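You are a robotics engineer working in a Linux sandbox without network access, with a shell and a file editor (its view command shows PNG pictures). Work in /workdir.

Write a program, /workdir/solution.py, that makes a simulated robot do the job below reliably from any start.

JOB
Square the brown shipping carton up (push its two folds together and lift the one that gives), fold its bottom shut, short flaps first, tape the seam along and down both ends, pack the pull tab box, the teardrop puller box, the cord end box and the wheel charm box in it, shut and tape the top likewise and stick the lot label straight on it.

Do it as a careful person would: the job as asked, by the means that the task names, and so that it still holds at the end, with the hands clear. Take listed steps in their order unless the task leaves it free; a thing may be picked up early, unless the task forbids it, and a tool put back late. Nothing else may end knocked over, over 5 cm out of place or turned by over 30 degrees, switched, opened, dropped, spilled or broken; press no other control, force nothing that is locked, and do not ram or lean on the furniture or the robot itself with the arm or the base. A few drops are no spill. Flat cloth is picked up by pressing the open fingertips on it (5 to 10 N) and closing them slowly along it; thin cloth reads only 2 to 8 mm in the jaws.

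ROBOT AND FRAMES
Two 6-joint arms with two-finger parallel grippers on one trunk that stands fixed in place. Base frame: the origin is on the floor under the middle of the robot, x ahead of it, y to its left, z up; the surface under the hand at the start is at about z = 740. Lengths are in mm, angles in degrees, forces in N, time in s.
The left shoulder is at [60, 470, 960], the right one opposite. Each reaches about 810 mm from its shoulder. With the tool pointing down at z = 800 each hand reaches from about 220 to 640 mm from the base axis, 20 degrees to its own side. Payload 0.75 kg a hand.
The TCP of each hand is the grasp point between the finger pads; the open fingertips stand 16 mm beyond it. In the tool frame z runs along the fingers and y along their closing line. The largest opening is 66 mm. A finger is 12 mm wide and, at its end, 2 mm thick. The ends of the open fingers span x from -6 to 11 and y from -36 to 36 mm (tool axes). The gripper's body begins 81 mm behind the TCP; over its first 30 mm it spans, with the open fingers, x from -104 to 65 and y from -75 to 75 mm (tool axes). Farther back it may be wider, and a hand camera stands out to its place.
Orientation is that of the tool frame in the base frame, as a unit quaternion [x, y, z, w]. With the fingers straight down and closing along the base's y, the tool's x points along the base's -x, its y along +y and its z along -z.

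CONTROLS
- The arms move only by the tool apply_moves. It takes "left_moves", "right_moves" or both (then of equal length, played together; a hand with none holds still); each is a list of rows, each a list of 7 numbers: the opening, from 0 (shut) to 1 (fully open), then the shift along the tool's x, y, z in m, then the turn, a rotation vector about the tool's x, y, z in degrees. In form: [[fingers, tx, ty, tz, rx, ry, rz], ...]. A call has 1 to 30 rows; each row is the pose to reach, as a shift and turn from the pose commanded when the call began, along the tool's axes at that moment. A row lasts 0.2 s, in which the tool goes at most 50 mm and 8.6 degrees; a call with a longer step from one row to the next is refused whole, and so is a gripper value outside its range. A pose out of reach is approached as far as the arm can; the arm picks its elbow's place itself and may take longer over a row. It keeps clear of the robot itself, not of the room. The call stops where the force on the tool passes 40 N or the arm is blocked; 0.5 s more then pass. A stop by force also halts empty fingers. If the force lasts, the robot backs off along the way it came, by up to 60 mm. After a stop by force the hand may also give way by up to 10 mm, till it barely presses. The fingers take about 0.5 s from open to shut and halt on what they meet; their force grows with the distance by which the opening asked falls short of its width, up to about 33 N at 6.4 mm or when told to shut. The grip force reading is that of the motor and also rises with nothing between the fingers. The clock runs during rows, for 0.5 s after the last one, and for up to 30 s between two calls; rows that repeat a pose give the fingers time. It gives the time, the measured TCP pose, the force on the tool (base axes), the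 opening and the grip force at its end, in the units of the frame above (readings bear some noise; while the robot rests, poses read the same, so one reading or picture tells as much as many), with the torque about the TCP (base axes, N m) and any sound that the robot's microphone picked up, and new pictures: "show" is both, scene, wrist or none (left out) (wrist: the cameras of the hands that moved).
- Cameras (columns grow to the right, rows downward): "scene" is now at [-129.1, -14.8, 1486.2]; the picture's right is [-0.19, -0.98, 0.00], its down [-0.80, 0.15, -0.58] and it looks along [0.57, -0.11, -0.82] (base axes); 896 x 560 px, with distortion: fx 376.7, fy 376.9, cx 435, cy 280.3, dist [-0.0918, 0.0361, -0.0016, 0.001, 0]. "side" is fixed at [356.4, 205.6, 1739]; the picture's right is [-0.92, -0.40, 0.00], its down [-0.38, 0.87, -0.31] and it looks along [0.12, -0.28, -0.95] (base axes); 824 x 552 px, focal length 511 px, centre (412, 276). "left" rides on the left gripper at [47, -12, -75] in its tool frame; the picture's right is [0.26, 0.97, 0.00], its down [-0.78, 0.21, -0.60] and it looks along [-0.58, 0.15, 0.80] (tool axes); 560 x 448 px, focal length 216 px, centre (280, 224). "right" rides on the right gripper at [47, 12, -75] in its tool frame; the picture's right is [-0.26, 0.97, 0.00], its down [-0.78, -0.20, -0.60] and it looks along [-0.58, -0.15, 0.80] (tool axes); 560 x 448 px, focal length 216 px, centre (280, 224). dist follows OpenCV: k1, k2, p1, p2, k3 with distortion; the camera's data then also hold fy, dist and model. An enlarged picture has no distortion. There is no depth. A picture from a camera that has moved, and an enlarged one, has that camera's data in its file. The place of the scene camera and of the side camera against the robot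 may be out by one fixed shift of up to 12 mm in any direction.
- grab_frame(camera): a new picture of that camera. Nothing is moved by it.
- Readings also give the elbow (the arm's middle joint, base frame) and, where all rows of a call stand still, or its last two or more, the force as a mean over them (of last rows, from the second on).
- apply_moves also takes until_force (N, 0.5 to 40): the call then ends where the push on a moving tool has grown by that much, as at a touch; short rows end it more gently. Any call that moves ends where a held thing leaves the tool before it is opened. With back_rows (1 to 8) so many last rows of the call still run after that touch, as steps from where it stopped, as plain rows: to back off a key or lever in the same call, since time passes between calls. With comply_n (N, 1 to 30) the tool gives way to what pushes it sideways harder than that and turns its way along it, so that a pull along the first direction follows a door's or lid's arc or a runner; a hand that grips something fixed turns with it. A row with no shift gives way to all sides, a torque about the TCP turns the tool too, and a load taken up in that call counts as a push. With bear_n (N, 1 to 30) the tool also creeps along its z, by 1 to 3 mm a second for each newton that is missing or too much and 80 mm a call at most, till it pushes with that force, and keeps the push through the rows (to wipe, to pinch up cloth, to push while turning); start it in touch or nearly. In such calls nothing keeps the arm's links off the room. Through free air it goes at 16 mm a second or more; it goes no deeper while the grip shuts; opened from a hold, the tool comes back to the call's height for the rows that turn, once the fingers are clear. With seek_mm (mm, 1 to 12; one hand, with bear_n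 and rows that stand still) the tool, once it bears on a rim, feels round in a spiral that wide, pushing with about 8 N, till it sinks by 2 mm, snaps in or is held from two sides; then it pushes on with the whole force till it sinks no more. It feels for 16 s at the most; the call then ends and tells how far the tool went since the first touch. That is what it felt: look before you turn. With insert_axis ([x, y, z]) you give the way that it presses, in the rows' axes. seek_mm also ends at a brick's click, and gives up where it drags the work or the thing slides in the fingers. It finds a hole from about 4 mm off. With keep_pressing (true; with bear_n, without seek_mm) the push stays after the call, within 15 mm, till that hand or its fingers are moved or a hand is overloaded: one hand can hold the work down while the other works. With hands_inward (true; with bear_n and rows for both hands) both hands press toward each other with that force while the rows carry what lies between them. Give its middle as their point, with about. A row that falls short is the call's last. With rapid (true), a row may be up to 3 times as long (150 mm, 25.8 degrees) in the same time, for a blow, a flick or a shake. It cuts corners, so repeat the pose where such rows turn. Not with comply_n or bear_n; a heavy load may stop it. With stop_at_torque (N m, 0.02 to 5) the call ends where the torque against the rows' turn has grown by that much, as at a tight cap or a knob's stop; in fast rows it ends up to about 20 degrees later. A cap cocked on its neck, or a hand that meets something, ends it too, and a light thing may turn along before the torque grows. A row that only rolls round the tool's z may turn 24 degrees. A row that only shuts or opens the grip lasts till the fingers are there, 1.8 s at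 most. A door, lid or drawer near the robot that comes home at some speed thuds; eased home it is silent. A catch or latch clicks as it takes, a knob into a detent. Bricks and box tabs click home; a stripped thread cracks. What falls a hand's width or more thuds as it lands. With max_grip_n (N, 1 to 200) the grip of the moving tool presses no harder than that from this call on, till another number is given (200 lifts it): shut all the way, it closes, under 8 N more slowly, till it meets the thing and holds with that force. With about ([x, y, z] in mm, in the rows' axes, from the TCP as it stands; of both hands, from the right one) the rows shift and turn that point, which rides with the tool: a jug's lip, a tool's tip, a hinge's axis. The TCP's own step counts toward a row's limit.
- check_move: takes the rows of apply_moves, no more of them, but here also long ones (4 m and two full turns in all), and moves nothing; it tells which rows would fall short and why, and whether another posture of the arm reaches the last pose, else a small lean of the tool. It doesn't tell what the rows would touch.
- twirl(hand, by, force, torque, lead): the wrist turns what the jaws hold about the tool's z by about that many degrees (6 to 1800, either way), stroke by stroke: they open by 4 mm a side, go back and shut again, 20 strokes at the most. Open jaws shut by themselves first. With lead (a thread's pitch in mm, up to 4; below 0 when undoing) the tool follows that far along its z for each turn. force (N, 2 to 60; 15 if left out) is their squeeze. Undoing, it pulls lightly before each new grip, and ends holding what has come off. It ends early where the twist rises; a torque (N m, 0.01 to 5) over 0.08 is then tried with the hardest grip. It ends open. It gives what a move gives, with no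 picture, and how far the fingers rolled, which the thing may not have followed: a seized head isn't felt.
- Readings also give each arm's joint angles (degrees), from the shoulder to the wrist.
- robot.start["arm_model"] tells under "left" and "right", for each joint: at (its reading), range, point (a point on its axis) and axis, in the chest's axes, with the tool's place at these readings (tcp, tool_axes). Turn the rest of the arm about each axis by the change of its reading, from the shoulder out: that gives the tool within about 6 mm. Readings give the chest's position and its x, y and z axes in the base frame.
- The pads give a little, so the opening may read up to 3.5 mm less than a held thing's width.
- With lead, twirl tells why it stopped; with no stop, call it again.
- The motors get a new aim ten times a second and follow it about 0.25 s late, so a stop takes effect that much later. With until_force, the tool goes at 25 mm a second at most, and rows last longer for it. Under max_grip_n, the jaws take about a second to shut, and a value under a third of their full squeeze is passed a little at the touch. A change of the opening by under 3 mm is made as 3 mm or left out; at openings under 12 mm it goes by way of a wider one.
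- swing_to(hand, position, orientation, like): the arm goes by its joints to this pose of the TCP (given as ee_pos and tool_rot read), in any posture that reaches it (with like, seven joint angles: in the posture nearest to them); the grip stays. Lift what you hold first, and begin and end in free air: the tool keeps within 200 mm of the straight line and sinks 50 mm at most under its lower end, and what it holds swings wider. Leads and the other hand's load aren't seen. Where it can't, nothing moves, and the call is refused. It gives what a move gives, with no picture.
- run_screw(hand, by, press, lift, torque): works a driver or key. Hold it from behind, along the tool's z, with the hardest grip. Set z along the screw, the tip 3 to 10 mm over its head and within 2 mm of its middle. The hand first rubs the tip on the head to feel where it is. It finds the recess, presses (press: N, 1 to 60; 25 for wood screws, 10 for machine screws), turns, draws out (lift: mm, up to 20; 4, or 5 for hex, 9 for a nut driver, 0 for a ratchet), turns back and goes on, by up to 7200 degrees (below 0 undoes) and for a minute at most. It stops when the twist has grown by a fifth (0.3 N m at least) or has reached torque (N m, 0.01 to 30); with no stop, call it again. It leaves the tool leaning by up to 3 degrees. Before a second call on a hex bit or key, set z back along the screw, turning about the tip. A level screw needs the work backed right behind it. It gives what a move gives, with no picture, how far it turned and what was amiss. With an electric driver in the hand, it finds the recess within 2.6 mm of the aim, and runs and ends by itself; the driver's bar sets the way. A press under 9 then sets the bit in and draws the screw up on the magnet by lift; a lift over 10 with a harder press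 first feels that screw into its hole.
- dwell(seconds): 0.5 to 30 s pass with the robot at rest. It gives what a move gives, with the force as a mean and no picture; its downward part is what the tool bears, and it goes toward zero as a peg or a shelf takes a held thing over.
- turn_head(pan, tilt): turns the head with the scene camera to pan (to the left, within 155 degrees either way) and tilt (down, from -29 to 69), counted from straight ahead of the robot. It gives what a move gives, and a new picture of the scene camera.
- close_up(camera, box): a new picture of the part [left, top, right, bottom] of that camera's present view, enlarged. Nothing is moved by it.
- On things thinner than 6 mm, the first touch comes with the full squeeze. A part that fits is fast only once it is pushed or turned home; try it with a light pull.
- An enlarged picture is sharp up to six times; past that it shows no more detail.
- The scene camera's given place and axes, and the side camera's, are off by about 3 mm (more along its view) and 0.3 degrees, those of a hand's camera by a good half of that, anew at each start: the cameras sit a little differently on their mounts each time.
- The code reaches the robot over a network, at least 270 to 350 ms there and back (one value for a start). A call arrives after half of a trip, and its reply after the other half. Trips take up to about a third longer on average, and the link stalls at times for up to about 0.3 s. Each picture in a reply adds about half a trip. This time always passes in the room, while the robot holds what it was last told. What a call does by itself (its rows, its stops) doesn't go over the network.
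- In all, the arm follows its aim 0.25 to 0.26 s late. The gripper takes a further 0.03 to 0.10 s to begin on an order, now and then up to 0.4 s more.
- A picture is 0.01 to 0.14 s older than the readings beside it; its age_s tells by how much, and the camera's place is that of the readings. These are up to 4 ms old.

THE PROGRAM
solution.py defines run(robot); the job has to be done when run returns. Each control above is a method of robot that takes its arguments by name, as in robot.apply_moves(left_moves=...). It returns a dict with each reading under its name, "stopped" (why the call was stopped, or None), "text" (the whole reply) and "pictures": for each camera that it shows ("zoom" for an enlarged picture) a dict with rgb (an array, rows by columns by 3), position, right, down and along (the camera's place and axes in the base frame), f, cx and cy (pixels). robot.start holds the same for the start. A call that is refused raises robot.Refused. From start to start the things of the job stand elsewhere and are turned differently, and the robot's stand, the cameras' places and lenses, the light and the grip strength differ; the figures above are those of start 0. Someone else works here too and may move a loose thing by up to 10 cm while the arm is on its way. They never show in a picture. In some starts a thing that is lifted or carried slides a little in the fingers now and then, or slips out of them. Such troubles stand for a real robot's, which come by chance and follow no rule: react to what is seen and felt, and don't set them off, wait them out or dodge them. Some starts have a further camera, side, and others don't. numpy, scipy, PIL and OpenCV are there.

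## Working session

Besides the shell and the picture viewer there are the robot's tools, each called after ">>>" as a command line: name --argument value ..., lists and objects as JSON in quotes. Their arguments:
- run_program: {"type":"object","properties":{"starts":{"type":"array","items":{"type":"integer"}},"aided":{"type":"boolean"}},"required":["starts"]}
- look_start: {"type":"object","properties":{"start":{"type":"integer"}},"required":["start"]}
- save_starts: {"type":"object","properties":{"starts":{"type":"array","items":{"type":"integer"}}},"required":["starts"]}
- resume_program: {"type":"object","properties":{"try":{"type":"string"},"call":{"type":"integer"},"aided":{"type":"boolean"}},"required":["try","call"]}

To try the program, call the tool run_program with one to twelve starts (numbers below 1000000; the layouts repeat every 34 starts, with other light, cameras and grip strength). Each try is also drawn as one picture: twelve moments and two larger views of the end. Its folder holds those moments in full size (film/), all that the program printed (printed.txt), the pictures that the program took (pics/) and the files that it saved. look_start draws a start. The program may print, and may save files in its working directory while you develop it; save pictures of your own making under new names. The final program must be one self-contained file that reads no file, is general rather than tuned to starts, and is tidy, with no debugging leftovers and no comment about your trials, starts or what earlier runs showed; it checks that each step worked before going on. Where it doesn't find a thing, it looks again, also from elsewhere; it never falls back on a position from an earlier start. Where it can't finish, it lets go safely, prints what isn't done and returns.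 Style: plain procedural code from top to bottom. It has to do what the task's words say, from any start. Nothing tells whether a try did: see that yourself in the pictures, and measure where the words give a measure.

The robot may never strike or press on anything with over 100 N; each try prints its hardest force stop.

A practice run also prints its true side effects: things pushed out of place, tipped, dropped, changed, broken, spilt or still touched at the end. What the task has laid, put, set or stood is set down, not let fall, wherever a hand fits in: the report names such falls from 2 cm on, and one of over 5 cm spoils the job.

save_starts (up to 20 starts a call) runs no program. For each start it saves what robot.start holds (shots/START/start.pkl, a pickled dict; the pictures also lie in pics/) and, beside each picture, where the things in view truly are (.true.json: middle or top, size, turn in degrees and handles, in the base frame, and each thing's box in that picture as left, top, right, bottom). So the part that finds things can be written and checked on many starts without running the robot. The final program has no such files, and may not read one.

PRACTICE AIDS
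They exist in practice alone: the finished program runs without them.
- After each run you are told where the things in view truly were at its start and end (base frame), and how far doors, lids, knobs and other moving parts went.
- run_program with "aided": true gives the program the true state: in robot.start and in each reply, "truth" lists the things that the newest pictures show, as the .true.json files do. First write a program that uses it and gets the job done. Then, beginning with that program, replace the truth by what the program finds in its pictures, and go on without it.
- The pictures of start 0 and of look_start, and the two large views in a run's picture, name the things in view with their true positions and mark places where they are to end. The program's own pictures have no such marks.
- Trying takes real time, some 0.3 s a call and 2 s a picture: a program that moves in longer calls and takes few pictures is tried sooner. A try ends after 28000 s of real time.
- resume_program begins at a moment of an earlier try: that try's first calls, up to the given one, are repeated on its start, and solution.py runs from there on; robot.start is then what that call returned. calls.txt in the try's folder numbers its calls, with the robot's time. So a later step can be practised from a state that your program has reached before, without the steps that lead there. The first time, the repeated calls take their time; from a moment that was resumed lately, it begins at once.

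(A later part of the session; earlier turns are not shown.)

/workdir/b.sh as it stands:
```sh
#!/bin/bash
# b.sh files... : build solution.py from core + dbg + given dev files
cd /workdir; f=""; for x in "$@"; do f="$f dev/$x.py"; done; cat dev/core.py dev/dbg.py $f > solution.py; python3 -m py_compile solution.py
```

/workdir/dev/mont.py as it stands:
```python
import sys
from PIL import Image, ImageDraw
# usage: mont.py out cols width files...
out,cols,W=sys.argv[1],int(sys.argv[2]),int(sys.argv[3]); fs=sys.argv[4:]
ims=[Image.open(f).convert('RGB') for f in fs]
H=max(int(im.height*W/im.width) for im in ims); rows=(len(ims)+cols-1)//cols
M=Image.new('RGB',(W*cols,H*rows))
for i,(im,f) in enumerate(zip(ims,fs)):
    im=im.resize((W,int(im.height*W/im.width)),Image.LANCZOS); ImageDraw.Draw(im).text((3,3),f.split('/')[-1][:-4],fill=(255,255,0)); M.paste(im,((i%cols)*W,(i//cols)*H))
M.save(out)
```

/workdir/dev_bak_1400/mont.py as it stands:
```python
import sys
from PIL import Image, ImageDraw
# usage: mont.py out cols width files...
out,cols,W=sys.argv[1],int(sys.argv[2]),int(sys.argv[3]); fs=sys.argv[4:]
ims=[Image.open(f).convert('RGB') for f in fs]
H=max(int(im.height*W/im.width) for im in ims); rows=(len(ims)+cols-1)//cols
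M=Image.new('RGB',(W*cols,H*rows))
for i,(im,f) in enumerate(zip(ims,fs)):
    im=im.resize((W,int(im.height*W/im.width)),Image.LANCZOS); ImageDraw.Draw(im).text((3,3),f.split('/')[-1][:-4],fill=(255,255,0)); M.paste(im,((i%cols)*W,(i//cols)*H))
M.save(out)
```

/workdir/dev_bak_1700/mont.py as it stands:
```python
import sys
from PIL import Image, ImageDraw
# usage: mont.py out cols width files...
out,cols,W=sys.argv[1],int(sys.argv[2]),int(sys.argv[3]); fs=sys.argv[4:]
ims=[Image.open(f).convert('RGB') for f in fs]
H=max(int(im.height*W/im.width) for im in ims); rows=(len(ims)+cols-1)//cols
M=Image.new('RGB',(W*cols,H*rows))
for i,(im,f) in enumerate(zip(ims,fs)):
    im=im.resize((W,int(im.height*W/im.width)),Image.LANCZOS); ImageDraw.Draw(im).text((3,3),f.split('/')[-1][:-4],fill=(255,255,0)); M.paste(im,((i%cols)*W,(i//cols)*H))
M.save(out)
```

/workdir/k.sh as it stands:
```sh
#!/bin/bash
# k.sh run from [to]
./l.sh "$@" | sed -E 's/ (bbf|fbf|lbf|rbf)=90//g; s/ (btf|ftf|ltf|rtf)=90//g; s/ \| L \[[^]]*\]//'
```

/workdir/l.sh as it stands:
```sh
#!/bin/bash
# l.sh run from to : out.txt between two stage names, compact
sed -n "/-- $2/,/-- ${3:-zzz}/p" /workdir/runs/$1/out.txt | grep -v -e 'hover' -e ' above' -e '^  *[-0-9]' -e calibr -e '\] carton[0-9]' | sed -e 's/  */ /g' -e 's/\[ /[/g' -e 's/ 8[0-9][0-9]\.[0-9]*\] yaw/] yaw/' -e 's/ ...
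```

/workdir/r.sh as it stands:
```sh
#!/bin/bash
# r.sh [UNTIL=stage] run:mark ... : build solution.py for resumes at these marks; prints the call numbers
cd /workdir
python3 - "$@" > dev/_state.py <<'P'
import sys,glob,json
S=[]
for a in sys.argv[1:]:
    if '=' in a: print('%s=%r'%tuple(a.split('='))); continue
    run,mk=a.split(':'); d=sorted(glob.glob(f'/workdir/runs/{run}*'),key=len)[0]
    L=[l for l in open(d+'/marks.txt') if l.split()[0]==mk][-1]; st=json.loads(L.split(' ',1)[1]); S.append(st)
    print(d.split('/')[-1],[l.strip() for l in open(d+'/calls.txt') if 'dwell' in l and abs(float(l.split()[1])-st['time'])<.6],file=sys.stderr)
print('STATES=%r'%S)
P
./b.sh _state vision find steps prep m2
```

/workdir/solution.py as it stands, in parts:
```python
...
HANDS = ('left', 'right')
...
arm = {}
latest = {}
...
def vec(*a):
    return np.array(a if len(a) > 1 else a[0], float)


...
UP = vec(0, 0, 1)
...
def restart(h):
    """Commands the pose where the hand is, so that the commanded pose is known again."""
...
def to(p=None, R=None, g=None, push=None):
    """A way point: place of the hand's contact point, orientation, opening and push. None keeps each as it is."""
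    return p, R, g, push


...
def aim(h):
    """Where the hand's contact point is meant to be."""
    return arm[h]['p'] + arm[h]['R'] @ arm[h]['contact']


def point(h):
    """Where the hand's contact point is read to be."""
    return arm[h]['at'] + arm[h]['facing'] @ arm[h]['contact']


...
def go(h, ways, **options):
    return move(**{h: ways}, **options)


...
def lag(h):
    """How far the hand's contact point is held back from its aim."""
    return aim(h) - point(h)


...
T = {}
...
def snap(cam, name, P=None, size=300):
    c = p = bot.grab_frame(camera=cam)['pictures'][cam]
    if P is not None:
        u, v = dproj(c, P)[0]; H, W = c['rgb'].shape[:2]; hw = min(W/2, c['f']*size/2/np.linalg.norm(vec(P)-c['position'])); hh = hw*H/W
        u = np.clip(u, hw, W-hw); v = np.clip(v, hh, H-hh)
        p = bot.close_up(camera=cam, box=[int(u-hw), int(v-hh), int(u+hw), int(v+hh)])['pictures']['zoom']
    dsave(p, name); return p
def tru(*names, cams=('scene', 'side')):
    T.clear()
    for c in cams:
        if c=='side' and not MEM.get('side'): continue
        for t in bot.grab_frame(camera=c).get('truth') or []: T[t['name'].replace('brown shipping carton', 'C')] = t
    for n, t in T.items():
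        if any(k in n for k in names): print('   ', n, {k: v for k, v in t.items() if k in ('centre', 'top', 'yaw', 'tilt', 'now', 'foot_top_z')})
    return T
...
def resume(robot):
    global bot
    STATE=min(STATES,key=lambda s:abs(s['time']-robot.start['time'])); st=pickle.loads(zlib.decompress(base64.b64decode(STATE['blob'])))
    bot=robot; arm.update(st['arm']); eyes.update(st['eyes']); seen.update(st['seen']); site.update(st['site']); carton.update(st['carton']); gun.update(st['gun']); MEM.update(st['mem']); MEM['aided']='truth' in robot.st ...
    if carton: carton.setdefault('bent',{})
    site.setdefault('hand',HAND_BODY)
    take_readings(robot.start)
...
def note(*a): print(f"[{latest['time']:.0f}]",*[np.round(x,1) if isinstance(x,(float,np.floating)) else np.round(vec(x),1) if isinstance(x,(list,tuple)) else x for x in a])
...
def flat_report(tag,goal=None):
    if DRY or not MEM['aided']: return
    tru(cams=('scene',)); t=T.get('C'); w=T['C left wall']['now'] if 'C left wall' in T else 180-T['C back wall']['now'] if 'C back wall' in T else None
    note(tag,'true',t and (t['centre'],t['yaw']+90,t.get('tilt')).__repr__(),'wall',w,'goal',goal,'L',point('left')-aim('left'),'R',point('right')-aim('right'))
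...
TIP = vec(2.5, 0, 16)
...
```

```bash
cd /workdir; for n in 34 36 46; do echo "=== $n"; CUT=190 ./k.sh 090_start$n square | head -60; done
```

```text
=== 34
[349] -- square
[365] dragged true ([485.0, -158.0, 742.0], -29.0, 0) wall 2.0 goal [485. -165. -29.2] L [-2.2 -0.7 -1.3] R [-0.1 1.2 0.1]
[387] lip in 50 4.2
[389] lip 741.2 6.5 3.1
[405] 40 true ([491.0, -161.0, 742.0], -30.0, 0) wall 39.8 goal None L [2.7 -2.3 -0. ] R [0.7 -0.7 0.1]
[414] seat -0.4
[418] top true ([491.0, -161.0, 742.0], -30.0, 0) wall 134.7 goal None L [2.7 -2.1 -0.1] R [-2.7 -2.7 -8.6]
[425] rest true ([491.0, -160.0, 742.0], -30.0, 0) wall 83.9 goal None L [2.7 -2.1 -0.1] R [0.2 -0.2 0.8]
[425] seat -0.4
[433] seat -0.4
[437] top true ([492.0, -159.0, 742.0], -30.0, 0) wall 135.0 goal None L [3.5 -1.6 0.1] R [-2. -2.5 -6.1]
[445] rest true ([492.0, -159.0, 742.0], -30.0, 0) wall 90.2 goal None L [3.4 -1.6 0.1] R [-0.8 0.2 -1. ]
[445] seat -0.2
[452] held true ([492.0, -159.0, 742.0], -30.0, 0) wall 90.1 goal None L [3.5 -1.6 0.1] R [-0.3 1.1 0.5]
 >> stopped in row 5 (left hand): the force on the tool passed its limit at 40 N 
Trying again, as stopped in row 5 (left hand): the force on the tool passed its limit at 40 N 
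[505] seat -0.0
[509] top true ([495.0, -110.0, 745.0], -29.0, 4) wall 135.0 goal None L [2.4 -1.5 -0.5] R [-8.3 -1.1 -3. ]
[516] rest true ([495.0, -109.0, 743.0], -29.0, 1) wall 91.8 goal None L [1.9 -1.5 -0.9] R [-0.1 -0.5 -0.2]
[516] seat -0.6
[524] held true ([495.0, -109.0, 742.0], -29.0, 0) wall 92.3 goal None L [1.9 -1.4 -0.9] R [1.6 1.4 2.4]
 >> stopped in row 5 (left hand): the force on the tool passed its limit at 40 N 
Trying again, as stopped in row 5 (left hand): the force on the tool passed its limit at 40 N 
 !! limit left [443.3 79.1 860.3] [41.7 26.4 108. 100. 10.9 175. ]
TROUBLE Trouble('the carton was moved') ['run:2162', 'job:2136', 'attempt:1614', 'square_carton:2038', 'require:347']
=== 36
[297] -- square
[315] dragged true ([430.0, -160.0, 742.0], -9.0, 0) wall 2.0 goal [455. -175. -31.5] L [-2.3 -0.5 -1.4] R [-0.9 1. 0.2]
[315] search flat carton
[339] dragged true ([444.0, -169.0, 742.0], -20.0, 0) wall 2.0 goal [455. -175. -31.5] L [-2.8 -0.4 -1.6] R [-1.6 1.1 -0.1]
[339] search flat carton
[362] dragged true ([457.0, -172.0, 742.0], -29.0, 0) wall 2.0 goal [455. -175. -31.5] L [-3. -0.4 -1.4] R [0.3 0.7 1. ]
[384] lip in 50 4.5
[386] lip 743.6 6.5 2.9
[402] 40 true ([465.0, -175.0, 742.0], -31.0, 0) wall 39.5 goal None L [3.5 -1.7 0.8] R [-0.1 -1. -0.9]
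[411] seat 0.0
[415] top true ([465.0, -175.0, 742.0], -31.0, 0) wall 133.7 goal None L [3.5 -1.5 0.8] R [-2.3 -3.7 -7. ]
[422] rest true ([465.0, -175.0, 742.0], -31.0, 0) wall 82.3 goal None L [3.5 -1.4 0.8] R [-1.2 -0.3 -0.9]
[422] seat 0.0
[430] seat 0.0
[434] top true ([465.0, -175.0, 742.0], -31.0, 0) wall 135.0 goal None L [3.6 -1.2 0.8] R [-1.9 -2.9 -6.6]
[442] rest true ([465.0, -175.0, 742.0], -31.0, 0) wall 89.7 goal None L [3.5 -1.2 0.8] R [-0.8 -0. -0.9]
[442] seat 0.0
[449] held true ([465.0, -175.0, 742.0], -31.0, 0) wall 89.7 goal None L [3.6 -1.2 0.8] R [-0.9 -0. -0.1]
 >> stopped in row 5 (left hand): the force on the tool passed its limit at 40 N 
Trying again, as stopped in row 5 (left hand): the force on the tool passed its limit at 40 N 
Trying again, as the carton does not look as it should.
TROUBLE Trouble('the carton does not look as it should') ['run:2162', 'job:2136', 'attempt:1614', 'square_carton:2025', 'see_carton:903', 'require:347']
=== 46
[301] -- square
[323] lip in 0 5.5
[326] lip 742.9 6.5 3.1
[341] 40 true ([493.0, -133.0, 742.0], -26.0, 0) wall 39.1 goal None L [1.9 -0.8 0.2] R [0.3 -2. -0.3]
[350] seat -0.6
[354] top true ([493.0, -133.0, 742.0], -26.0, 0) wall 133.5 goal None L [2. -0.7 0.2] R [-3.7 -2.9 -8.2]
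[362] rest true ([493.0, -133.0, 742.0], -26.0, 0) wall 82.1 goal None L [1.9 -0.7 0.2] R [0.3 0.4 -0.5]
[362] seat -0.6
[369] seat -0.6
[374] top true ([493.0, -133.0, 742.0], -26.0, 0) wall 133.2 goal None L [2.1 -0.6 0.2] R [-3.4 -3.2 -7.8]
[381] rest true ([493.0, -133.0, 742.0], -26.0, 0) wall 87.3 goal None L [2.1 -0.6 0.2] R [-1.6 0.8 -0.5]
[381] seat -0.6
[388] held true ([493.0, -133.0, 742.0], -26.0, 0) wall 87.2 goal None L [2.2 -0.5 0.2] R [-1.7 0.7 -1. ]
 >> stopped in row 5 (left hand): the force on the tool passed its limit at 40 N 
Trying again, as stopped in row 5 (left hand): the force on the tool passed its limit at 40 N 
[440] seat -0.1
[445] top true ([451.0, -93.0, 742.0], -33.0, 0) wall 135.0 goal None L [3.3 -2.6 -0. ] R [-2.8 -2.6 -8.2]
[452] rest true ([451.0, -92.0, 742.0], -32.0, 0) wall 91.2 goal None L [2.9 -2.3 -0.5] R [-0.7 1.7 0.2]
[452] seat -0.9
[459] held true ([451.0, -92.0, 742.0], -32.0, 0) wall 91.3 goal None L [2.8 -2.1 -0.5] R [-0.2 1.1 0.5]
 >> stopped in row 5 (left hand): the force on the tool passed its limit at 40 N 
Trying again, as stopped in row 5 (left hand): the force on the tool passed its limit at 40 N 
[511] seat -0.1
[515] top true ([437.0, -21.0, 742.0], -56.0, 0) wall 135.0 goal None L [2.6 -3.7 -0.9] R [-1.1 -2.4 -5.4]
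[522] rest true ([436.0, -21.0, 742.0], -56.0, 0) wall 133.5 goal None L [2.6 -3.4 -0.6] R [0. -1. 0.8]
[522] seat 0.2
TROUBLE Trouble('the carton caught on the hand') ['run:2162', 'job:2136', 'attempt:1614', 'square_carton:2076', 'require:347']
```

```bash
cd /workdir; for n in 34 36 46 47 42; do echo "=== $n"; grep -E "leave_(tube|lip)" runs/090_start$n/log.txt | head -8 | sed -E 's/square_carton:[0-9]+ //' | cut -c1-200; done; for n in 35 39 40 41 42 44 47 48 49; do echo "== $n"; grep -E "\] (held|off|left) true|Trying|>>" runs/090_start$n/out.txt | cut -c1-150 | head -14; done
```

```text
=== 34
449 leave_tube:2008 r [457 -152 920] e[-1.9 -0.4 0.4] r[-0 -0 -0] F[-9 -6 -1] w65.7 q[34 18 93 20 41 54]
452 leave_tube:2009 r [457 -152 899] e[-0.3 1.1 0.5] r[0 -0 0] F[-1 1 11] w64.7 q[34 20 94 21 38 51]
455 leave_tube:2011 leave_lip:1993 l [413 -63 755] e[-0.2 -0 -2.8] r[-0 0 -0] F[8 -14 -16] w0.0 q[63 51 82 -86 17 27]
457 leave_tube:2011 leave_lip:1994 l [401 -56 765] e[7.7 5.1 -2.1] r[-0 -0 1] F[11 -16 -16] w15.8 q[63 48 86 -90 18 32]
461 leave_tube:2012 l [408 -14 779] e[-0.3 0.1 -0.4] r[0 0 -0] F[2 -6 -8] w16.0 q[61 42 93 -78 16 18]
521 leave_tube:2008 r [460 -103 918] e[-1.1 0.8 3.2] r[-0 0 0] F[-10 -8 -2] w65.7 q[38 25 82 18 45 56]
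524 leave_tube:2009 r [460 -103 897] e[1.6 1.4 2.4] r[0 -1 0] F[6 4 12] w64.9 q[38 26 84 19 41 54]
527 leave_tube:2011 leave_lip:1993 l [407 -34 755] e[-0.9 0.5 -1.9] r[0 0 0] F[9 -14 -14] w0.0 q[63 48 90 -98 18 41]
=== 36
446 leave_tube:2008 r [428 -166 916] e[-0.9 -0.1 -0.8] r[0 0 0] F[-8 -6 -2] w65.9 q[36 12 103 19 37 56]
449 leave_tube:2009 r [428 -166 895] e[-0.9 -0 -0.1] r[-0 -0 0] F[-1 -2 10] w64.8 q[36 13 105 21 34 53]
452 leave_tube:2011 leave_lip:1993 l [385 -76 758] e[-0.2 0.9 -2.2] r[-0 0 -0] F[7 -17 -14] w0.0 q[65 51 82 -85 19 28]
454 leave_tube:2011 leave_lip:1994 l [373 -68 768] e[8.8 5.2 -0.8] r[-0 0 1] F[13 -17 -16] w15.5 q[65 48 85 -88 19 31]
458 leave_tube:2012 l [384 -23 779] e[0 0.7 -0.4] r[-0 -0 -0] F[6 -10 -9] w16.2 q[63 42 93 -82 18 24]
=== 46
386 leave_tube:2008 r [453 -128 919] e[-1.8 1.1 1.1] r[0 0 0] F[-10 -8 -2] w66.0 q[37 21 90 20 42 52]
388 leave_tube:2009 r [453 -128 898] e[-1.7 0.7 -1 ] r[-0 -0 0] F[-4 -2 8] w65.2 q[37 22 92 21 39 50]
391 leave_tube:2011 leave_lip:1993 l [381 -85 757] e[0.8 0.8 -3 ] r[0 0 -0] F[8 -15 -15] w0.0 q[67 53 78 -77 23 22]
394 leave_tube:2011 leave_lip:1994 l [368 -78 767] e[14.1 7.7 -2.9] r[0 -0 1] F[12 -16 -15] w15.6 q[67 50 82 -81 23 26]
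397 leave_tube:2012 l [376 -34 773] e[-0.5 0.7 -0.7] r[-0 -0 0] F[6 -12 -9] w16.0 q[66 44 90 -77 23 23]
457 leave_tube:2008 r [412 -82 918] e[-0.7 -0.9 -0.3] r[-0 0 -0] F[-9 -9 -1] w66.0 q[45 20 91 10 38 72]
459 leave_tube:2009 r [412 -82 897] e[-0.2 1.1 0.5] r[-0 -0 0] F[2 3 11] w65.2 q[46 22 93 11 35 71]
462 leave_tube:2011 leave_lip:1993 l [380 8 757] e[-0.7 1.7 -3.5] r[0 1 0] F[8 -12 -16] w0.0 q[60 41 105 -137 18 75]
=== 47
429 leave_tube:2008 r [447 -115 918] e[-3.2 1.4 -0.3] r[-0 -0 -0] F[-11 -8 -3] w65.7 q[36 25 83 30 56 25]
431 leave_tube:2009 r [447 -115 897] e[-1.6 0.5 -1.6] r[-1 -0 0] F[-2 -1 10] w64.9 q[36 26 85 31 53 22]
434 leave_tube:2011 leave_lip:1993 l [362 -78 756] e[1.4 0.9 -0.3] r[0 0 0] F[7 -18 -10] w0.0 q[74 60 63 -61 49 26]
437 leave_tube:2011 leave_lip:1994 l [348 -78 766] e[0.5 1.1 -0.8] r[0 0 0] F[7 -19 -11] w16.0 q[76 57 66 -61 50 27]
440 leave_tube:2012 l [335 -18 900] e[-0.7 -0.2 0.1] r[0 0 -0] F[5 -15 -5] w16.0 q[76 32 86 -57 53 21]
444 leave_tube:2014 r [443 -330 975] e[-0.3 0.2 0.3] r[-0 0 -0] F[10 3 -1] w65.7 q[8 6 99 33 72 1]
446 leave_tube:2015 rest:819 l [335 -18 1000] e[-0.8 0.4 -1.2] r[0 -0 -0] F[1 -1 -7] w16.0 q[76 25 77 -49 62 6]
452 leave_tube:2015 rest:820 l [240 520 1040] e[0.8 -0.7 -0.3] r[-0 -0 -0] F[-5 -2 -7] w16.0 q[-14 -31 120 0 91 -14]
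=== 42
563 leave_tube:2008 r [451 -197 920] e[0.6 0 0.3] r[0 -0 -0] F[-9 -5 0] w66.0 q[28 15 97 31 47 28]
565 leave_tube:2009 r [451 -197 899] e[1.1 -0.8 0 ] r[-0 -0 0] F[0 0 8] w65.3 q[28 17 99 32 45 26]
568 leave_tube:2011 leave_lip:1993 l [390 -118 760] e[-0.2 0.2 -4.7] r[0 0 -0] F[9 -21 -14] w0.0 q[70 61 58 -58 36 8]
571 leave_tube:2011 leave_lip:1994 l [377 -113 770] e[13.5 8.3 -5.3] r[1 -0 1] F[10 -15 -14] w15.6 q[70 58 62 -60 36 11]
584 leave_tube:2012 l [378 -48 900] e[2.9 2.1 -1.3] r[1 0 0] F[5 -9 -6] w16.1 q[69 33 82 -54 37 2] | r [451 -197 899] e[-1.3 -4.4 -7.4] r[-1 0 1] F[1 0 4] w66.0 q[28 18 99 31 45 26]
584 leave_tube:2012 l [378 -48 900] e[2.9 2.1 -1.3] r[1 0 0] F[5 -9 -6] w16.1 q[69 33 82 -54 37 2] | r [451 -197 899] e[-1.3 -4.4 -7.4] r[-1 0 1] F[1 0 4] w66.0 q[28 18 99 31 45 26]
584 leave_tube:2012 l [378 -48 900] e[2.9 2.1 -1.3] r[1 0 0] F[5 -9 -6] w16.1 q[69 33 82 -54 37 2] | r [451 -197 899] e[-1.3 -4.4 -7.4] r[-1 0 1] F[1 0 4] w66.0 q[28 18 99 31 45 26]
584 leave_tube:2012 l [378 -48 900] e[2.9 2.1 -1.3] r[1 0 0] F[5 -9 -6] w16.1 q[69 33 82 -54 37 2]
== 35
[507] held true ([481.0, -129.0, 742.0], -24.0, 0) wall 90.1 goal None L [ 2.7 -3.6  0.9] R [-1.2  0.9  0.6]
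[515] off true ([480.0, -128.0, 742.0], -24.0, 0) wall 90.1 goal None L [-0.1 -0.5 -0.1] R [-2.2  2.1  0.6]
[527] left true ([480.0, -128.0, 742.0], -24.0, 0) wall 89.4 goal None L [ 1.2 -0.4  0.3] R [-2.1 -1.9 -0.6]
   >> stopped in row 3 (right hand): the held thing left the tool; the commanded pose is now the measured one
   >> heard: rip
   >> heard: rip
   >> heard: rip
   >> heard: rip
   >> heard: rip, rip
   >> heard: rip
   >> heard: rip
   >> heard: rip
   >> heard: rip
   >> heard: rip
== 39
[434] held true ([479.0, -151.0, 742.0], -12.0, 0) wall 90.1 goal None L [ 2.   0.6 -0.6] R [-0.9  0.3 -0.8]
[442] off true ([474.0, -128.0, 742.0], -11.0, 0) wall 82.8 goal None L [0.6 0.4 0.8] R [-4.9  3.1 -1.5]
[455] left true ([474.0, -128.0, 742.0], -11.0, 0) wall 82.5 goal None L [ 0.3 -0.4  0.1] R [-1.5  0.5  0.4]
   >> heard: rip
   >> heard: rip
   >> heard: rip
   >> heard: rip
   >> heard: rip, rip
   >> heard: rip
   >> heard: rip
   >> heard: rip
   >> heard: rip
   >> heard: rip
   >> heard: snap
== 40
[439] held true ([454.0, -235.0, 742.0], -26.0, 0) wall 91.8 goal None L [ 5.5  2.3 -0.4] R [-0.7 -1.  -1.1]
[447] off true ([454.0, -235.0, 742.0], -26.0, 0) wall 91.9 goal None L [ 0.9 -1.1  0.4] R [-0.6 -0.7 -1. ]
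[460] left true ([454.0, -235.0, 742.0], -26.0, 0) wall 91.8 goal None L [ 0.8 -0.4  0. ] R [-1.4  0.8  0. ]
Trying again, as the carton was moved.
   >> heard: rip
   >> heard: rip
   >> heard: rip
   >> heard: rip, rip
   >> heard: rip
   >> heard: rip
   >> heard: rip
   >> heard: rip
   >> heard: rip
   >> heard: rip
== 41
[441] held true ([485.0, -175.0, 742.0], -14.0, 0) wall 89.8 goal None L [ 1.8 -2.5  0.5] R [-2.3  2.5 -0.8]
[450] off true ([485.0, -175.0, 742.0], -14.0, 0) wall 89.5 goal None L [ 2.1 -1.3  3.3] R [-2.4  1.9 -0.5]
[462] left true ([485.0, -175.0, 742.0], -14.0, 0) wall 89.3 goal None L [ 2.5  0.1 -0.5] R [-1.1  1.1  0.6]
   >> stopped in row 3 (right hand): the held thing left the tool; the commanded pose is now the measured one
   >> heard: rip
   >> heard: rip
   >> heard: rip
   >> heard: rip
   >> heard: rip, rip
   >> heard: rip, rip
   >> heard: rip
   >> heard: rip
Trying again, as the tape gun was held up.
   >> heard: snap
== 42
[565] held true ([488.0, -202.0, 742.0], -17.0, 0) wall 89.9 goal None L [ 3.5 -1.   0.7] R [ 1.1 -0.8  0. ]
   >> stopped in row 5 (left hand): the force on the tool passed its limit at 40 N (the readings are from after the stop); the commanded pose is now t
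   >> stopped in row 4 (left hand): the force on the tool passed its limit at 40 N (the readings are from after the stop); the commanded pose is now t
   >> stopped in row 4 (left hand): the force on the tool passed its limit at 40 N (the readings are from after the stop); the commanded pose is now t
[584] off true ([486.0, -134.0, 742.0], -21.0, 0) wall 66.4 goal None L [ 2.9  2.1 -1.3] R [-1.3 -4.4 -7.4]
[596] left true ([486.0, -134.0, 742.0], -21.0, 0) wall 66.4 goal None L [0.8 0.1 1.4] R [-3.2  1.5  0.9]
Trying again, as the carton was moved.
   >> heard: rip
   >> heard: rip
   >> heard: rip
   >> heard: rip, rip
   >> heard: rip
   >> heard: rip
   >> heard: rip
== 44
[431] held true ([506.0, -147.0, 742.0], -9.0, 0) wall 90.2 goal None L [4.3 1.5 0.2] R [-1.3 -0.9 -1.1]
[439] off true ([506.0, -147.0, 742.0], -9.0, 0) wall 90.4 goal None L [-1.   1.6  1. ] R [-1.3 -0.4 -0.9]
[452] left true ([506.0, -147.0, 742.0], -9.0, 0) wall 90.4 goal None L [ 0.5 -1.6 -0.1] R [-1.8 -0.6  2.1]
   >> heard: rip
   >> heard: rip
   >> heard: rip
   >> heard: rip
   >> heard: rip, rip
   >> heard: rip
   >> heard: rip
   >> heard: rip
   >> heard: rip
   >> heard: rip
   >> heard: snap
== 47
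[431] held true ([481.0, -108.0, 742.0], -1.0, 0) wall 89.2 goal None L [2.1 0.9 0.2] R [-1.6  0.5 -1.6]
[440] off true ([481.0, -108.0, 742.0], -1.0, 0) wall 89.2 goal None L [-0.7 -0.2  0.1] R [-1.7  0.5 -1.4]
[452] left true ([481.0, -108.0, 742.0], -1.0, 0) wall 89.1 goal None L [ 0.8 -0.7 -0.3] R [-1.4 -0.2  0.8]
Trying again, as the carton was moved.
   >> heard: rip
   >> heard: rip
   >> heard: rip
   >> heard: rip
Trying again, as the tape did not stick on the seam.
   >> heard: rip, snap
   >> heard: rip
   >> heard: rip
   >> heard: rip
   >> heard: rip, rip
== 48
[386] held true ([506.0, -137.0, 742.0], -10.0, 0) wall 89.0 goal None L [ 1.6  2.  -1.7] R [-0.9 -1.1 -0.9]
[394] off true ([506.0, -137.0, 742.0], -10.0, 0) wall 89.1 goal None L [1.2 0.8 0.2] R [-0.9 -0.9 -0.8]
[406] left true ([506.0, -137.0, 742.0], -10.0, 0) wall 89.0 goal None L [ 1.1 -0.4 -0.5] R [-1.2 -0.2  0.2]
   >> heard: rip
   >> heard: rip
   >> heard: rip
   >> heard: rip
   >> heard: rip, rip
   >> heard: rip
   >> heard: rip
   >> heard: rip
   >> heard: rip
   >> heard: snap
Trying again, as the tape does not go down both ends.
== 49
[374] held true ([515.0, -127.0, 742.0], -3.0, 0) wall 90.5 goal None L [ 1.7 -0.4 -0.2] R [-1.6  1.1 -0.5]
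[382] off true ([515.0, -127.0, 742.0], -3.0, 0) wall 90.6 goal None L [ 0.2 -0.3  0.5] R [-1.7  1.4 -0.4]
[395] left true ([515.0, -127.0, 742.0], -3.0, 0) wall 90.4 goal None L [ 0.1 -0.2 -0.8] R [-0.2 -0.2  0.2]
   >> stopped in row 3 (right hand): the held thing left the tool; the commanded pose is now the measured one
   >> heard: rip
   >> heard: rip
   >> heard: rip
   >> heard: rip
   >> heard: rip, rip
   >> heard: snap
   >> right hand out of reach, approached as far as the arm can: row 5 (row 5: joint 6 at its end (1 is at the shoulder); short by 3.0 mm and 2.0 degr
Trying again, as a pose was out of reach.
Trying again, as the carton does not look as it should.
```

```bash
cd /workdir; ls runs/089*/ | head -40; cat runs/089*/out.txt | cut -c1-200 | head -30; grep -n -E " (38[6-9]|39[0-9])\." runs/090_start46/calls.txt | head -20
```

```text
calls.txt
film
film.png
log.txt
out.txt
pics
printed.txt
s0.json
s0.png
s1.json
s1.png
s2.json
s2.png
s3.json
s3.png
s4.json
s4.png
s5.json
s5.png
solution.py
[343] start true ([473.0, -125.0, 747.0], -28.0, 3) wall 84.4 goal None L [ 132.  -600.9 -272.7] R [ 147.2  286.8 -171. ]
[346] restart true ([474.0, -126.0, 749.0], -28.0, 4) wall 84.1 goal None L [-0.4 -0.3  1.5] R [-0.4 -0.2 -0.2]
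[348] f0.2 true ([475.0, -112.0, 764.0], -29.0, 10) wall 86.7 goal None L [ 0.1  1.1 -2.5] R [-0.5  0.3  1.5]
[351] f0.4 true ([481.0, -94.0, 787.0], -30.0, 20) wall 89.7 goal None L [ 3.1  3.1 -2.4] R [-0.1  0.6  2.9]
[354] f0.6 true ([486.0, -85.0, 742.0], -28.0, 0) wall 77.5 goal None L [ 2.8  1.2 -0. ] R [-0.2  0.8  3.2]
[357] f0.8 true ([489.0, -84.0, 742.0], -29.0, 1) wall 77.6 goal None L [-1.  -2.5  0.8] R [-0.3  0.8  3.4]
[360] f1 true ([492.0, -83.0, 742.0], -31.0, 0) wall 77.8 goal None L [1.8 0.6 1.2] R [-0.4  0.7  3.3]
[364] right true ([492.0, -83.0, 742.0], -31.0, 0) wall 77.8 goal None L [1.3 1.8 0.5] R [-2.1  0.4  0.1]
[366] up true ([492.0, -83.0, 742.0], -31.0, 0) wall 77.8 goal None L [1.3 0.4 1.3] R [-2.   0.1  1.1]
[367] via true ([492.0, -83.0, 742.0], -31.0, 0) wall 77.8 goal None L [-0.  -1.9  0.3] R [-1.9  0.3  1.6]
[369] via true ([492.0, -83.0, 742.0], -31.0, 0) wall 77.8 goal None L [ 1.5 -0.7  0.9] R [-1.6  0.3  2.1]
[371] via true ([492.0, -83.0, 742.0], -31.0, 0) wall 77.8 goal None L [-0.8  0.4  0.3] R [-1.3  0.5  2.7]
[373] via true ([492.0, -83.0, 742.0], -31.0, 0) wall 77.8 goal None L [-0.  -0.7  1.1] R [-1.2  0.5  3.1]
254:254 388.0 s apply_moves
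255:255 388.3 s grab_frame
256:256 391.0 s apply_moves
257:257 393.6 s apply_moves
258:258 395.3 s apply_moves
259:259 396.4 s swing_to
260:260 397.4 s swing_to
```

```bash
cd /workdir; python3 dev/mont.py v/a.png 3 520 runs/089*/s[0-5].png; tail -30 runs/089*/solution.py
```

```text
    if a['width'] < .8:
        raise Trouble("the carton's flap was not gripped")
    a['holds'] = 'carton'
    go('right', to(*pinch(lying, middle + 25 * UP, 5)), step=10)
    upright, halfway = rz(goal[2]) @ ry(90), vec(goal[0], middle[1], 862)
    turn = rotvec(upright @ lying.T)
    go('right', [to(*pinch(rot(turn * f) @ lying, between(middle, halfway, f) + (10 + 40 * sind(162 * f)) * UP)) for f in (.25, .5, .75, 1)]
       + [to(*pinch(upright, vec(*goal[:2], 880)))], step=25, turn=5)
    go('right', [to(*pinch(upright, vec(*goal[:2], 859))), to()], step=6)
    a['holds'] = None
    go('right', [to(g=.6), to(), to(), to(aim('right') - 55 * a['R'][:, 2])], step=15)
    stand_at(goal)
    carton.update(top=BOTTOM, bent={})
    rest('right')
    locate()
def run(robot):
    resume(robot)
    for h in HANDS: arm[h]['g']=latest[h+'_gripper_width']/66
    arm['left']['contact'], arm['right']['contact'] = vec(6, 2, 16), vec(2.5, -33, 16)
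    flat_report('start')
    for h in HANDS: restart(h)
    pose=vec(489.9,-134,-26.5); ahead, across, _ = rz(pose[2]).T
    flat_report('restart'); snap('scene','s0',vec(420,-100,830),450)
    p0,p1=aim('left'),lip_hold(pose,-150,60,900)[0]
    for i,f in enumerate((.2,.4,.6,.8,1)):
        go('left',to(between(p0,p1,f))); flat_report(f'f{f}'); snap('scene',f's{i+1}',vec(420,-100,830),450)
    go('right',[to(aim('right') - 25 * across + 25 * UP), to(aim('right') - 60 * across + 100 * UP)]); flat_report('right')
    go('left',to(vec(*aim('left')[:2],1000))); flat_report('up')
    for w in via('left',RESTS['left'],DOWN)[:4]:
        go('left',w); flat_report('via')
```

View /workdir/v/a.png

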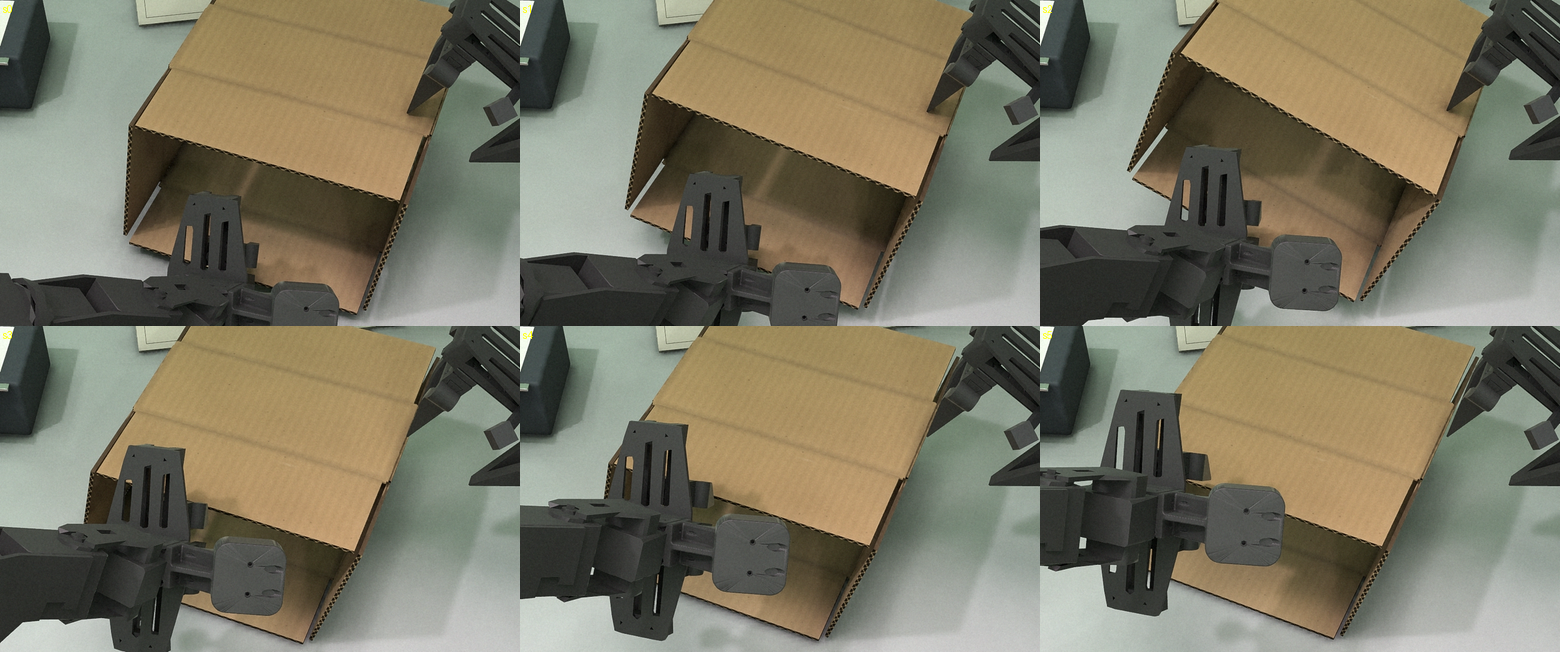

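```bash
cd /workdir; ./r.sh 090_start46:square; cat >> solution.py <<'E'
def run(robot):
    resume(robot)
    for h in HANDS: arm[h]['g']=latest[h+'_gripper_width']/66
    arm['left']['contact'], arm['right']['contact'] = vec(6, 2, 16), vec(2.5, -33, 16)
    def look_tip(n):
        tru(cams=('scene',)); f=T.get('C front bottom flap',{}); note(n,'flap',str(f.get('now')),str(f.get('centre')),'tip',point('left'),'lag',lag('left'),'w',arm['left']['width']); flat_report(n)
        a=arm['left']; snap('left',n,a['read'][0]+a['read'][1]@TIP,70)
    look_tip('s0')
    restart('left'); restart('right'); go('right',to(push=-3*UP))
    look_tip('s1')
    z=arm['left']['R'][:,2]
    go('left',[to(aim('left')-6*z),to()],step=3); look_tip('s2')
    go('left',[to(aim('left')-8*z),to()],step=3); look_tip('s3')
    go('left',[to(aim('left')-10*z),to()],step=3); look_tip('s4')
    go('left',[to(aim('left')+30*UP),to()],step=10); look_tip('s5')
E
```

```text
090_start46 ['206 301.1 s dwell']
```

>>> resume_program --try "090_start46" --call 254 --aided true

```text
start 46: the program ran to its end; ended at 411 s after 31 calls; force stops 0; side effects: lot carton back is still touched; lot carton front bottom is still touched; picture: runs/091_start46/film.png
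truly, at the start (base frame, mm): pull tab box middle [364.0, 106.0, 757.0], turned 28.0 degrees; brown shipping carton inside top [450.0, -115.0, 818.0], turned -116.0 degrees; teardrop puller box middle [399.0, 221.0, 757.0], turned -42.0 degrees; cord end box middle [513.0, 79.0, 757.0], turned 103.0 degrees; wheel charm box middle [497.0, 215.0, 757.0], turned 95.0 degrees; lot label middle [645.0, 171.0, 815.0], turned -101.0 degrees; brown shipping carton back bottom flap middle [345.0, -231.0, 751.0], turned to 0.0 degrees (shut 90.0, open 0.0); brown shipping carton front bottom flap middle [410.0, -96.0, 742.0], turned to 0.0 degrees (shut 90.0, open 0.0); brown shipping carton left bottom flap middle [429.0, -66.0, 748.0], turned to 0.0 degrees (shut 90.0, open 0.0); brown shipping carton back wall middle [420.0, -267.0, 751.0], turned to 178.0 degrees (shut 90.0, open 0.0); brown shipping carton left wall middle [501.0, -101.0, 748.0], turned to 2.0 degrees (shut 90.0, open 0.0); brown shipping carton back top flap middle [496.0, -304.0, 751.0], turned to 0.0 degrees (shut 90.0, open 0.0); brown shipping carton front top flap middle [561.0, -169.0, 742.0], turned to 0.0 degrees (shut 90.0, open 0.0); brown shipping carton left top flap middle [573.0, -136.0, 748.0], turned to 0.0 degrees (shut 90.0, open 0.0); label feeder middle [670.0, 166.0, 777.0], turned -101.0 degrees
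truly, at the end (base frame, mm): brown shipping carton middle [478.0, -112.0, 749.0], turned -117.0 degrees; pull tab box middle [399.0, 291.0, 757.0], turned -89.0 degrees; brown shipping carton inside top [451.0, -99.0, 830.0], turned -117.0 degrees; teardrop puller box middle [316.0, 291.0, 757.0], turned 91.0 degrees; cord end box middle [399.0, 407.0, 757.0], turned 91.0 degrees; wheel charm box middle [315.0, 411.0, 757.0], turned 91.0 degrees; lot label middle [645.0, 171.0, 815.0], turned -101.0 degrees; brown shipping carton front bottom flap middle [405.0, -76.0, 766.0], turned to 11.2 degrees (shut 90.0, open 0.0); brown shipping carton back wall middle [485.0, -138.0, 900.0], turned to 97.7 degrees (shut 90.0, open 0.0); brown shipping carton back bottom flap middle [410.0, -100.0, 910.0], turned to 0.0 degrees (shut 90.0, open 0.0); brown shipping carton back top flap middle [559.0, -175.0, 891.0], turned to 0.0 degrees (shut 90.0, open 0.0); brown shipping carton left bottom flap middle [461.0, 11.0, 834.0], turned to -0.8 degrees (shut 90.0, open 0.0); brown shipping carton right bottom flap middle [360.0, -189.0, 833.0], turned to -0.0 degrees (shut 90.0, open 0.0); brown shipping carton left wall middle [532.0, -25.0, 825.0], turned to 82.3 degrees (shut 90.0, open 0.0); brown shipping carton right wall middle [431.0, -225.0, 825.0], turned to 82.3 degrees (shut 90.0, open 0.0); brown shipping carton left top flap middle [603.0, -61.0, 816.0], turned to 0.0 degrees (shut 90.0, open 0.0)
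truly, parts that move: brown shipping carton back bottom flap turns from 90 (shut) to 0 (open) degrees: 0 at the start, 0 to 0 on the way, 0 at the end; brown shipping carton front bottom flap turns from 90 (shut) to 0 (open) degrees: 0 at the start, -0.1 to 11.3 on the way, 11.2 at the end; brown shipping carton left bottom flap turns from 90 (shut) to 0 (open) degrees: 0 at the start, -0.8 to 0 on the way, -0.8 at the end; brown shipping carton back wall turns from 90 (shut) to 0 (open) degrees: 178 at the start, 46.5 to 178 on the way, 97.7 at the end; brown shipping carton left wall turns from 90 (shut) to 0 (open) degrees: 2 at the start, 2 to 133.5 on the way, 82.3 at the end; brown shipping carton back top flap turns from 90 (shut) to 0 (open) degrees: 0 at the start, 0 to 0 on the way, 0 at the end; brown shipping carton front top flap turns from 90 (shut) to 0 (open) degrees: 0 at the start, 0 to 0 on the way, 0 at the end; brown shipping carton left top flap turns from 90 (shut) to 0 (open) degrees: 0 at the start, 0 to 0 on the way, 0 at the end
```

```bash
cd /workdir; cut -c1-200 runs/091*/out.txt; python3 dev/mont.py v/a.png 3 480 runs/091*/s[0-5].png
```

```text
[388] s0 flap -0.0 [418.0, -95.0, 742.0] tip [381.3 -84.6 745.3] lag [-144.8  606.6  294.7] w 0.0
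[388] s0 true ([493.0, -133.0, 742.0], -26.0, 0) wall 87.2 goal None L [ 144.8 -606.6 -294.7] R [ 216.6  424.3 -150.8]
[394] s1 flap 0.2 [418.0, -95.0, 742.0] tip [381.1 -84.6 745.9] lag [ 0.2 -0.1 -0.6] w 0.0
[394] s1 true ([493.0, -133.0, 742.0], -26.0, 0) wall 87.0 goal None L [-0.2  0.1  0.6] R [-0.7 -0.7  1.3]
[397] s2 flap 0.4 [416.0, -93.0, 744.0] tip [378.8 -82.  748.7] lag [-1.1  0.1  0.6] w 0.0
[397] s2 true ([491.0, -130.0, 743.0], -26.0, 1) wall 85.7 goal None L [ 1.1 -0.1 -0.6] R [-0.2 -0.6  2.1]
[401] s3 flap 2.3 [412.0, -87.0, 748.0] tip [375.7 -76.4 753.9] lag [-2.7 -2.   0.7] w 0.0
[401] s3 true ([487.0, -125.0, 743.0], -26.0, 2) wall 84.4 goal None L [ 2.7  2.  -0.7] R [-1.4  0.8  2.9]
[405] s4 flap 3.9 [409.0, -81.0, 752.0] tip [372.5 -69.8 760.1] lag [-5.4 -4.1  1.2] w 0.0
[405] s4 true ([483.0, -118.0, 744.0], -27.0, 3) wall 83.1 goal None L [ 5.4  4.1 -1.2] R [-2.4  2.6  4.6]
[409] s5 flap 11.3 [405.0, -76.0, 765.0] tip [370.3 -65.9 779.5] lag [-3.2 -8.  11.8] w 0.0
[409] s5 true ([478.0, -113.0, 749.0], -27.0, 6) wall 82.3 goal None L [  3.2   8.  -11.8] R [-1.4  2.9  9.3]
```

View /workdir/v/a.png

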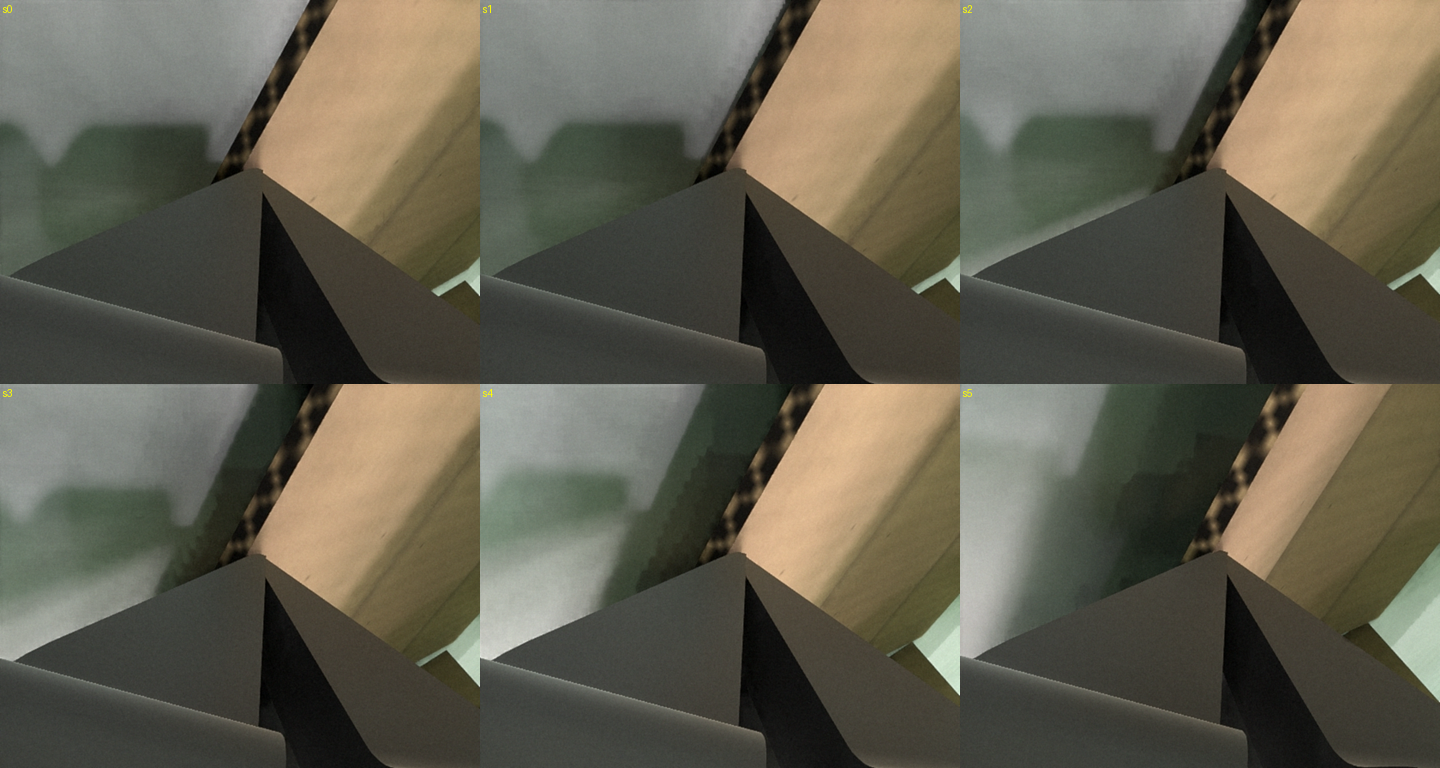

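```bash
cd /workdir; ./r.sh 090_start46:square; cat > dev/e40.py <<'E'
def look_tip(n):
    tru(cams=('scene',)); f=T.get('C front bottom flap',{}); c=T.get('C',{}); note(n,'flap',str(f.get('now')),str(f.get('centre')),'C',str(c.get('centre')),str(c.get('tilt')),'tip',point('left'),'lag',lag('left'),'w',arm['left']['width'])
    a=arm['left']; snap('left',n,a['read'][0]+a['read'][1]@TIP,70)
def begin(robot):
    resume(robot)
    for h in HANDS: arm[h]['g']=latest[h+'_gripper_width']/66
    arm['left']['contact'], arm['right']['contact'] = vec(6, 2, 16), vec(2.5, -33, 16)
    restart('left'); restart('right'); go('right',to(push=-3*UP))
E
cat dev/e40.py >> solution.py; cat >> solution.py <<'E'
def run(robot):
    begin(robot); z=arm['left']['R'][:,2]; y=arm['left']['R'][:,1]
    go('left',[to(aim('left')+10*UP),to()],step=3); look_tip('s0')
    go('left',[to(g=.1),to(),to()],step=3); look_tip('s1')
    go('left',[to(g=.25),to(),to()],step=3); look_tip('s2')
    go('left',[to(aim('left')-10*z),to()],step=3); look_tip('s3')
    go('left',[to(g=.5),to(),to()],step=3); look_tip('s4')
    go('left',[to(aim('left')+20*UP),to()],step=10); look_tip('s5')
E
```

```text
090_start46 ['206 301.1 s dwell']
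```

>>> resume_program --try "090_start46" --call 254 --aided true

```text
start 46: the program ran to its end; ended at 411 s after 27 calls; force stops 0; side effects: lot carton back is still touched; lot carton front bottom is still touched; picture: runs/092_start46/film.png
truly, at the start (base frame, mm): pull tab box middle [364.0, 106.0, 757.0], turned 28.0 degrees; brown shipping carton inside top [450.0, -115.0, 818.0], turned -116.0 degrees; teardrop puller box middle [399.0, 221.0, 757.0], turned -42.0 degrees; cord end box middle [513.0, 79.0, 757.0], turned 103.0 degrees; wheel charm box middle [497.0, 215.0, 757.0], turned 95.0 degrees; lot label middle [645.0, 171.0, 815.0], turned -101.0 degrees; brown shipping carton back bottom flap middle [345.0, -231.0, 751.0], turned to 0.0 degrees (shut 90.0, open 0.0); brown shipping carton front bottom flap middle [410.0, -96.0, 742.0], turned to 0.0 degrees (shut 90.0, open 0.0); brown shipping carton left bottom flap middle [429.0, -66.0, 748.0], turned to 0.0 degrees (shut 90.0, open 0.0); brown shipping carton back wall middle [420.0, -267.0, 751.0], turned to 178.0 degrees (shut 90.0, open 0.0); brown shipping carton left wall middle [501.0, -101.0, 748.0], turned to 2.0 degrees (shut 90.0, open 0.0); brown shipping carton back top flap middle [496.0, -304.0, 751.0], turned to 0.0 degrees (shut 90.0, open 0.0); brown shipping carton front top flap middle [561.0, -169.0, 742.0], turned to 0.0 degrees (shut 90.0, open 0.0); brown shipping carton left top flap middle [573.0, -136.0, 748.0], turned to 0.0 degrees (shut 90.0, open 0.0); label feeder middle [670.0, 166.0, 777.0], turned -101.0 degrees
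truly, at the end (base frame, mm): brown shipping carton middle [473.0, -121.0, 745.0], turned -116.0 degrees; pull tab box middle [399.0, 291.0, 757.0], turned -89.0 degrees; brown shipping carton inside top [442.0, -106.0, 824.0], turned -116.0 degrees; teardrop puller box middle [316.0, 291.0, 757.0], turned 91.0 degrees; cord end box middle [399.0, 407.0, 757.0], turned 91.0 degrees; wheel charm box middle [315.0, 411.0, 757.0], turned 91.0 degrees; lot label middle [645.0, 171.0, 815.0], turned -101.0 degrees; brown shipping carton front bottom flap middle [399.0, -85.0, 754.0], turned to 6.2 degrees (shut 90.0, open 0.0); brown shipping carton back wall middle [474.0, -142.0, 897.0], turned to 96.9 degrees (shut 90.0, open 0.0); brown shipping carton back bottom flap middle [399.0, -105.0, 903.0], turned to 0.0 degrees (shut 90.0, open 0.0); brown shipping carton back top flap middle [549.0, -179.0, 892.0], turned to 0.0 degrees (shut 90.0, open 0.0); brown shipping carton left bottom flap middle [452.0, 4.0, 827.0], turned to -0.8 degrees (shut 90.0, open 0.0); brown shipping carton right bottom flap middle [353.0, -197.0, 826.0], turned to -0.0 degrees (shut 90.0, open 0.0); brown shipping carton left wall middle [523.0, -31.0, 821.0], turned to 83.1 degrees (shut 90.0, open 0.0); brown shipping carton right wall middle [424.0, -232.0, 821.0], turned to 83.1 degrees (shut 90.0, open 0.0); brown shipping carton left top flap middle [595.0, -67.0, 816.0], turned to 0.0 degrees (shut 90.0, open 0.0)
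truly, parts that move: brown shipping carton back bottom flap turns from 90 (shut) to 0 (open) degrees: 0 at the start, 0 to 0 on the way, 0 at the end; brown shipping carton front bottom flap turns from 90 (shut) to 0 (open) degrees: 0 at the start, 0 to 6.2 on the way, 6.2 at the end; brown shipping carton left bottom flap turns from 90 (shut) to 0 (open) degrees: 0 at the start, -0.8 to 0 on the way, -0.8 at the end; brown shipping carton back wall turns from 90 (shut) to 0 (open) degrees: 178 at the start, 92.8 to 178 on the way, 96.9 at the end; brown shipping carton left wall turns from 90 (shut) to 0 (open) degrees: 2 at the start, 2 to 87.3 on the way, 83.1 at the end; brown shipping carton back top flap turns from 90 (shut) to 0 (open) degrees: 0 at the start, 0 to 0 on the way, 0 at the end; brown shipping carton front top flap turns from 90 (shut) to 0 (open) degrees: 0 at the start, 0 to 0 on the way, 0 at the end; brown shipping carton left top flap turns from 90 (shut) to 0 (open) degrees: 0 at the start, 0 to 0 on the way, 0 at the end
```

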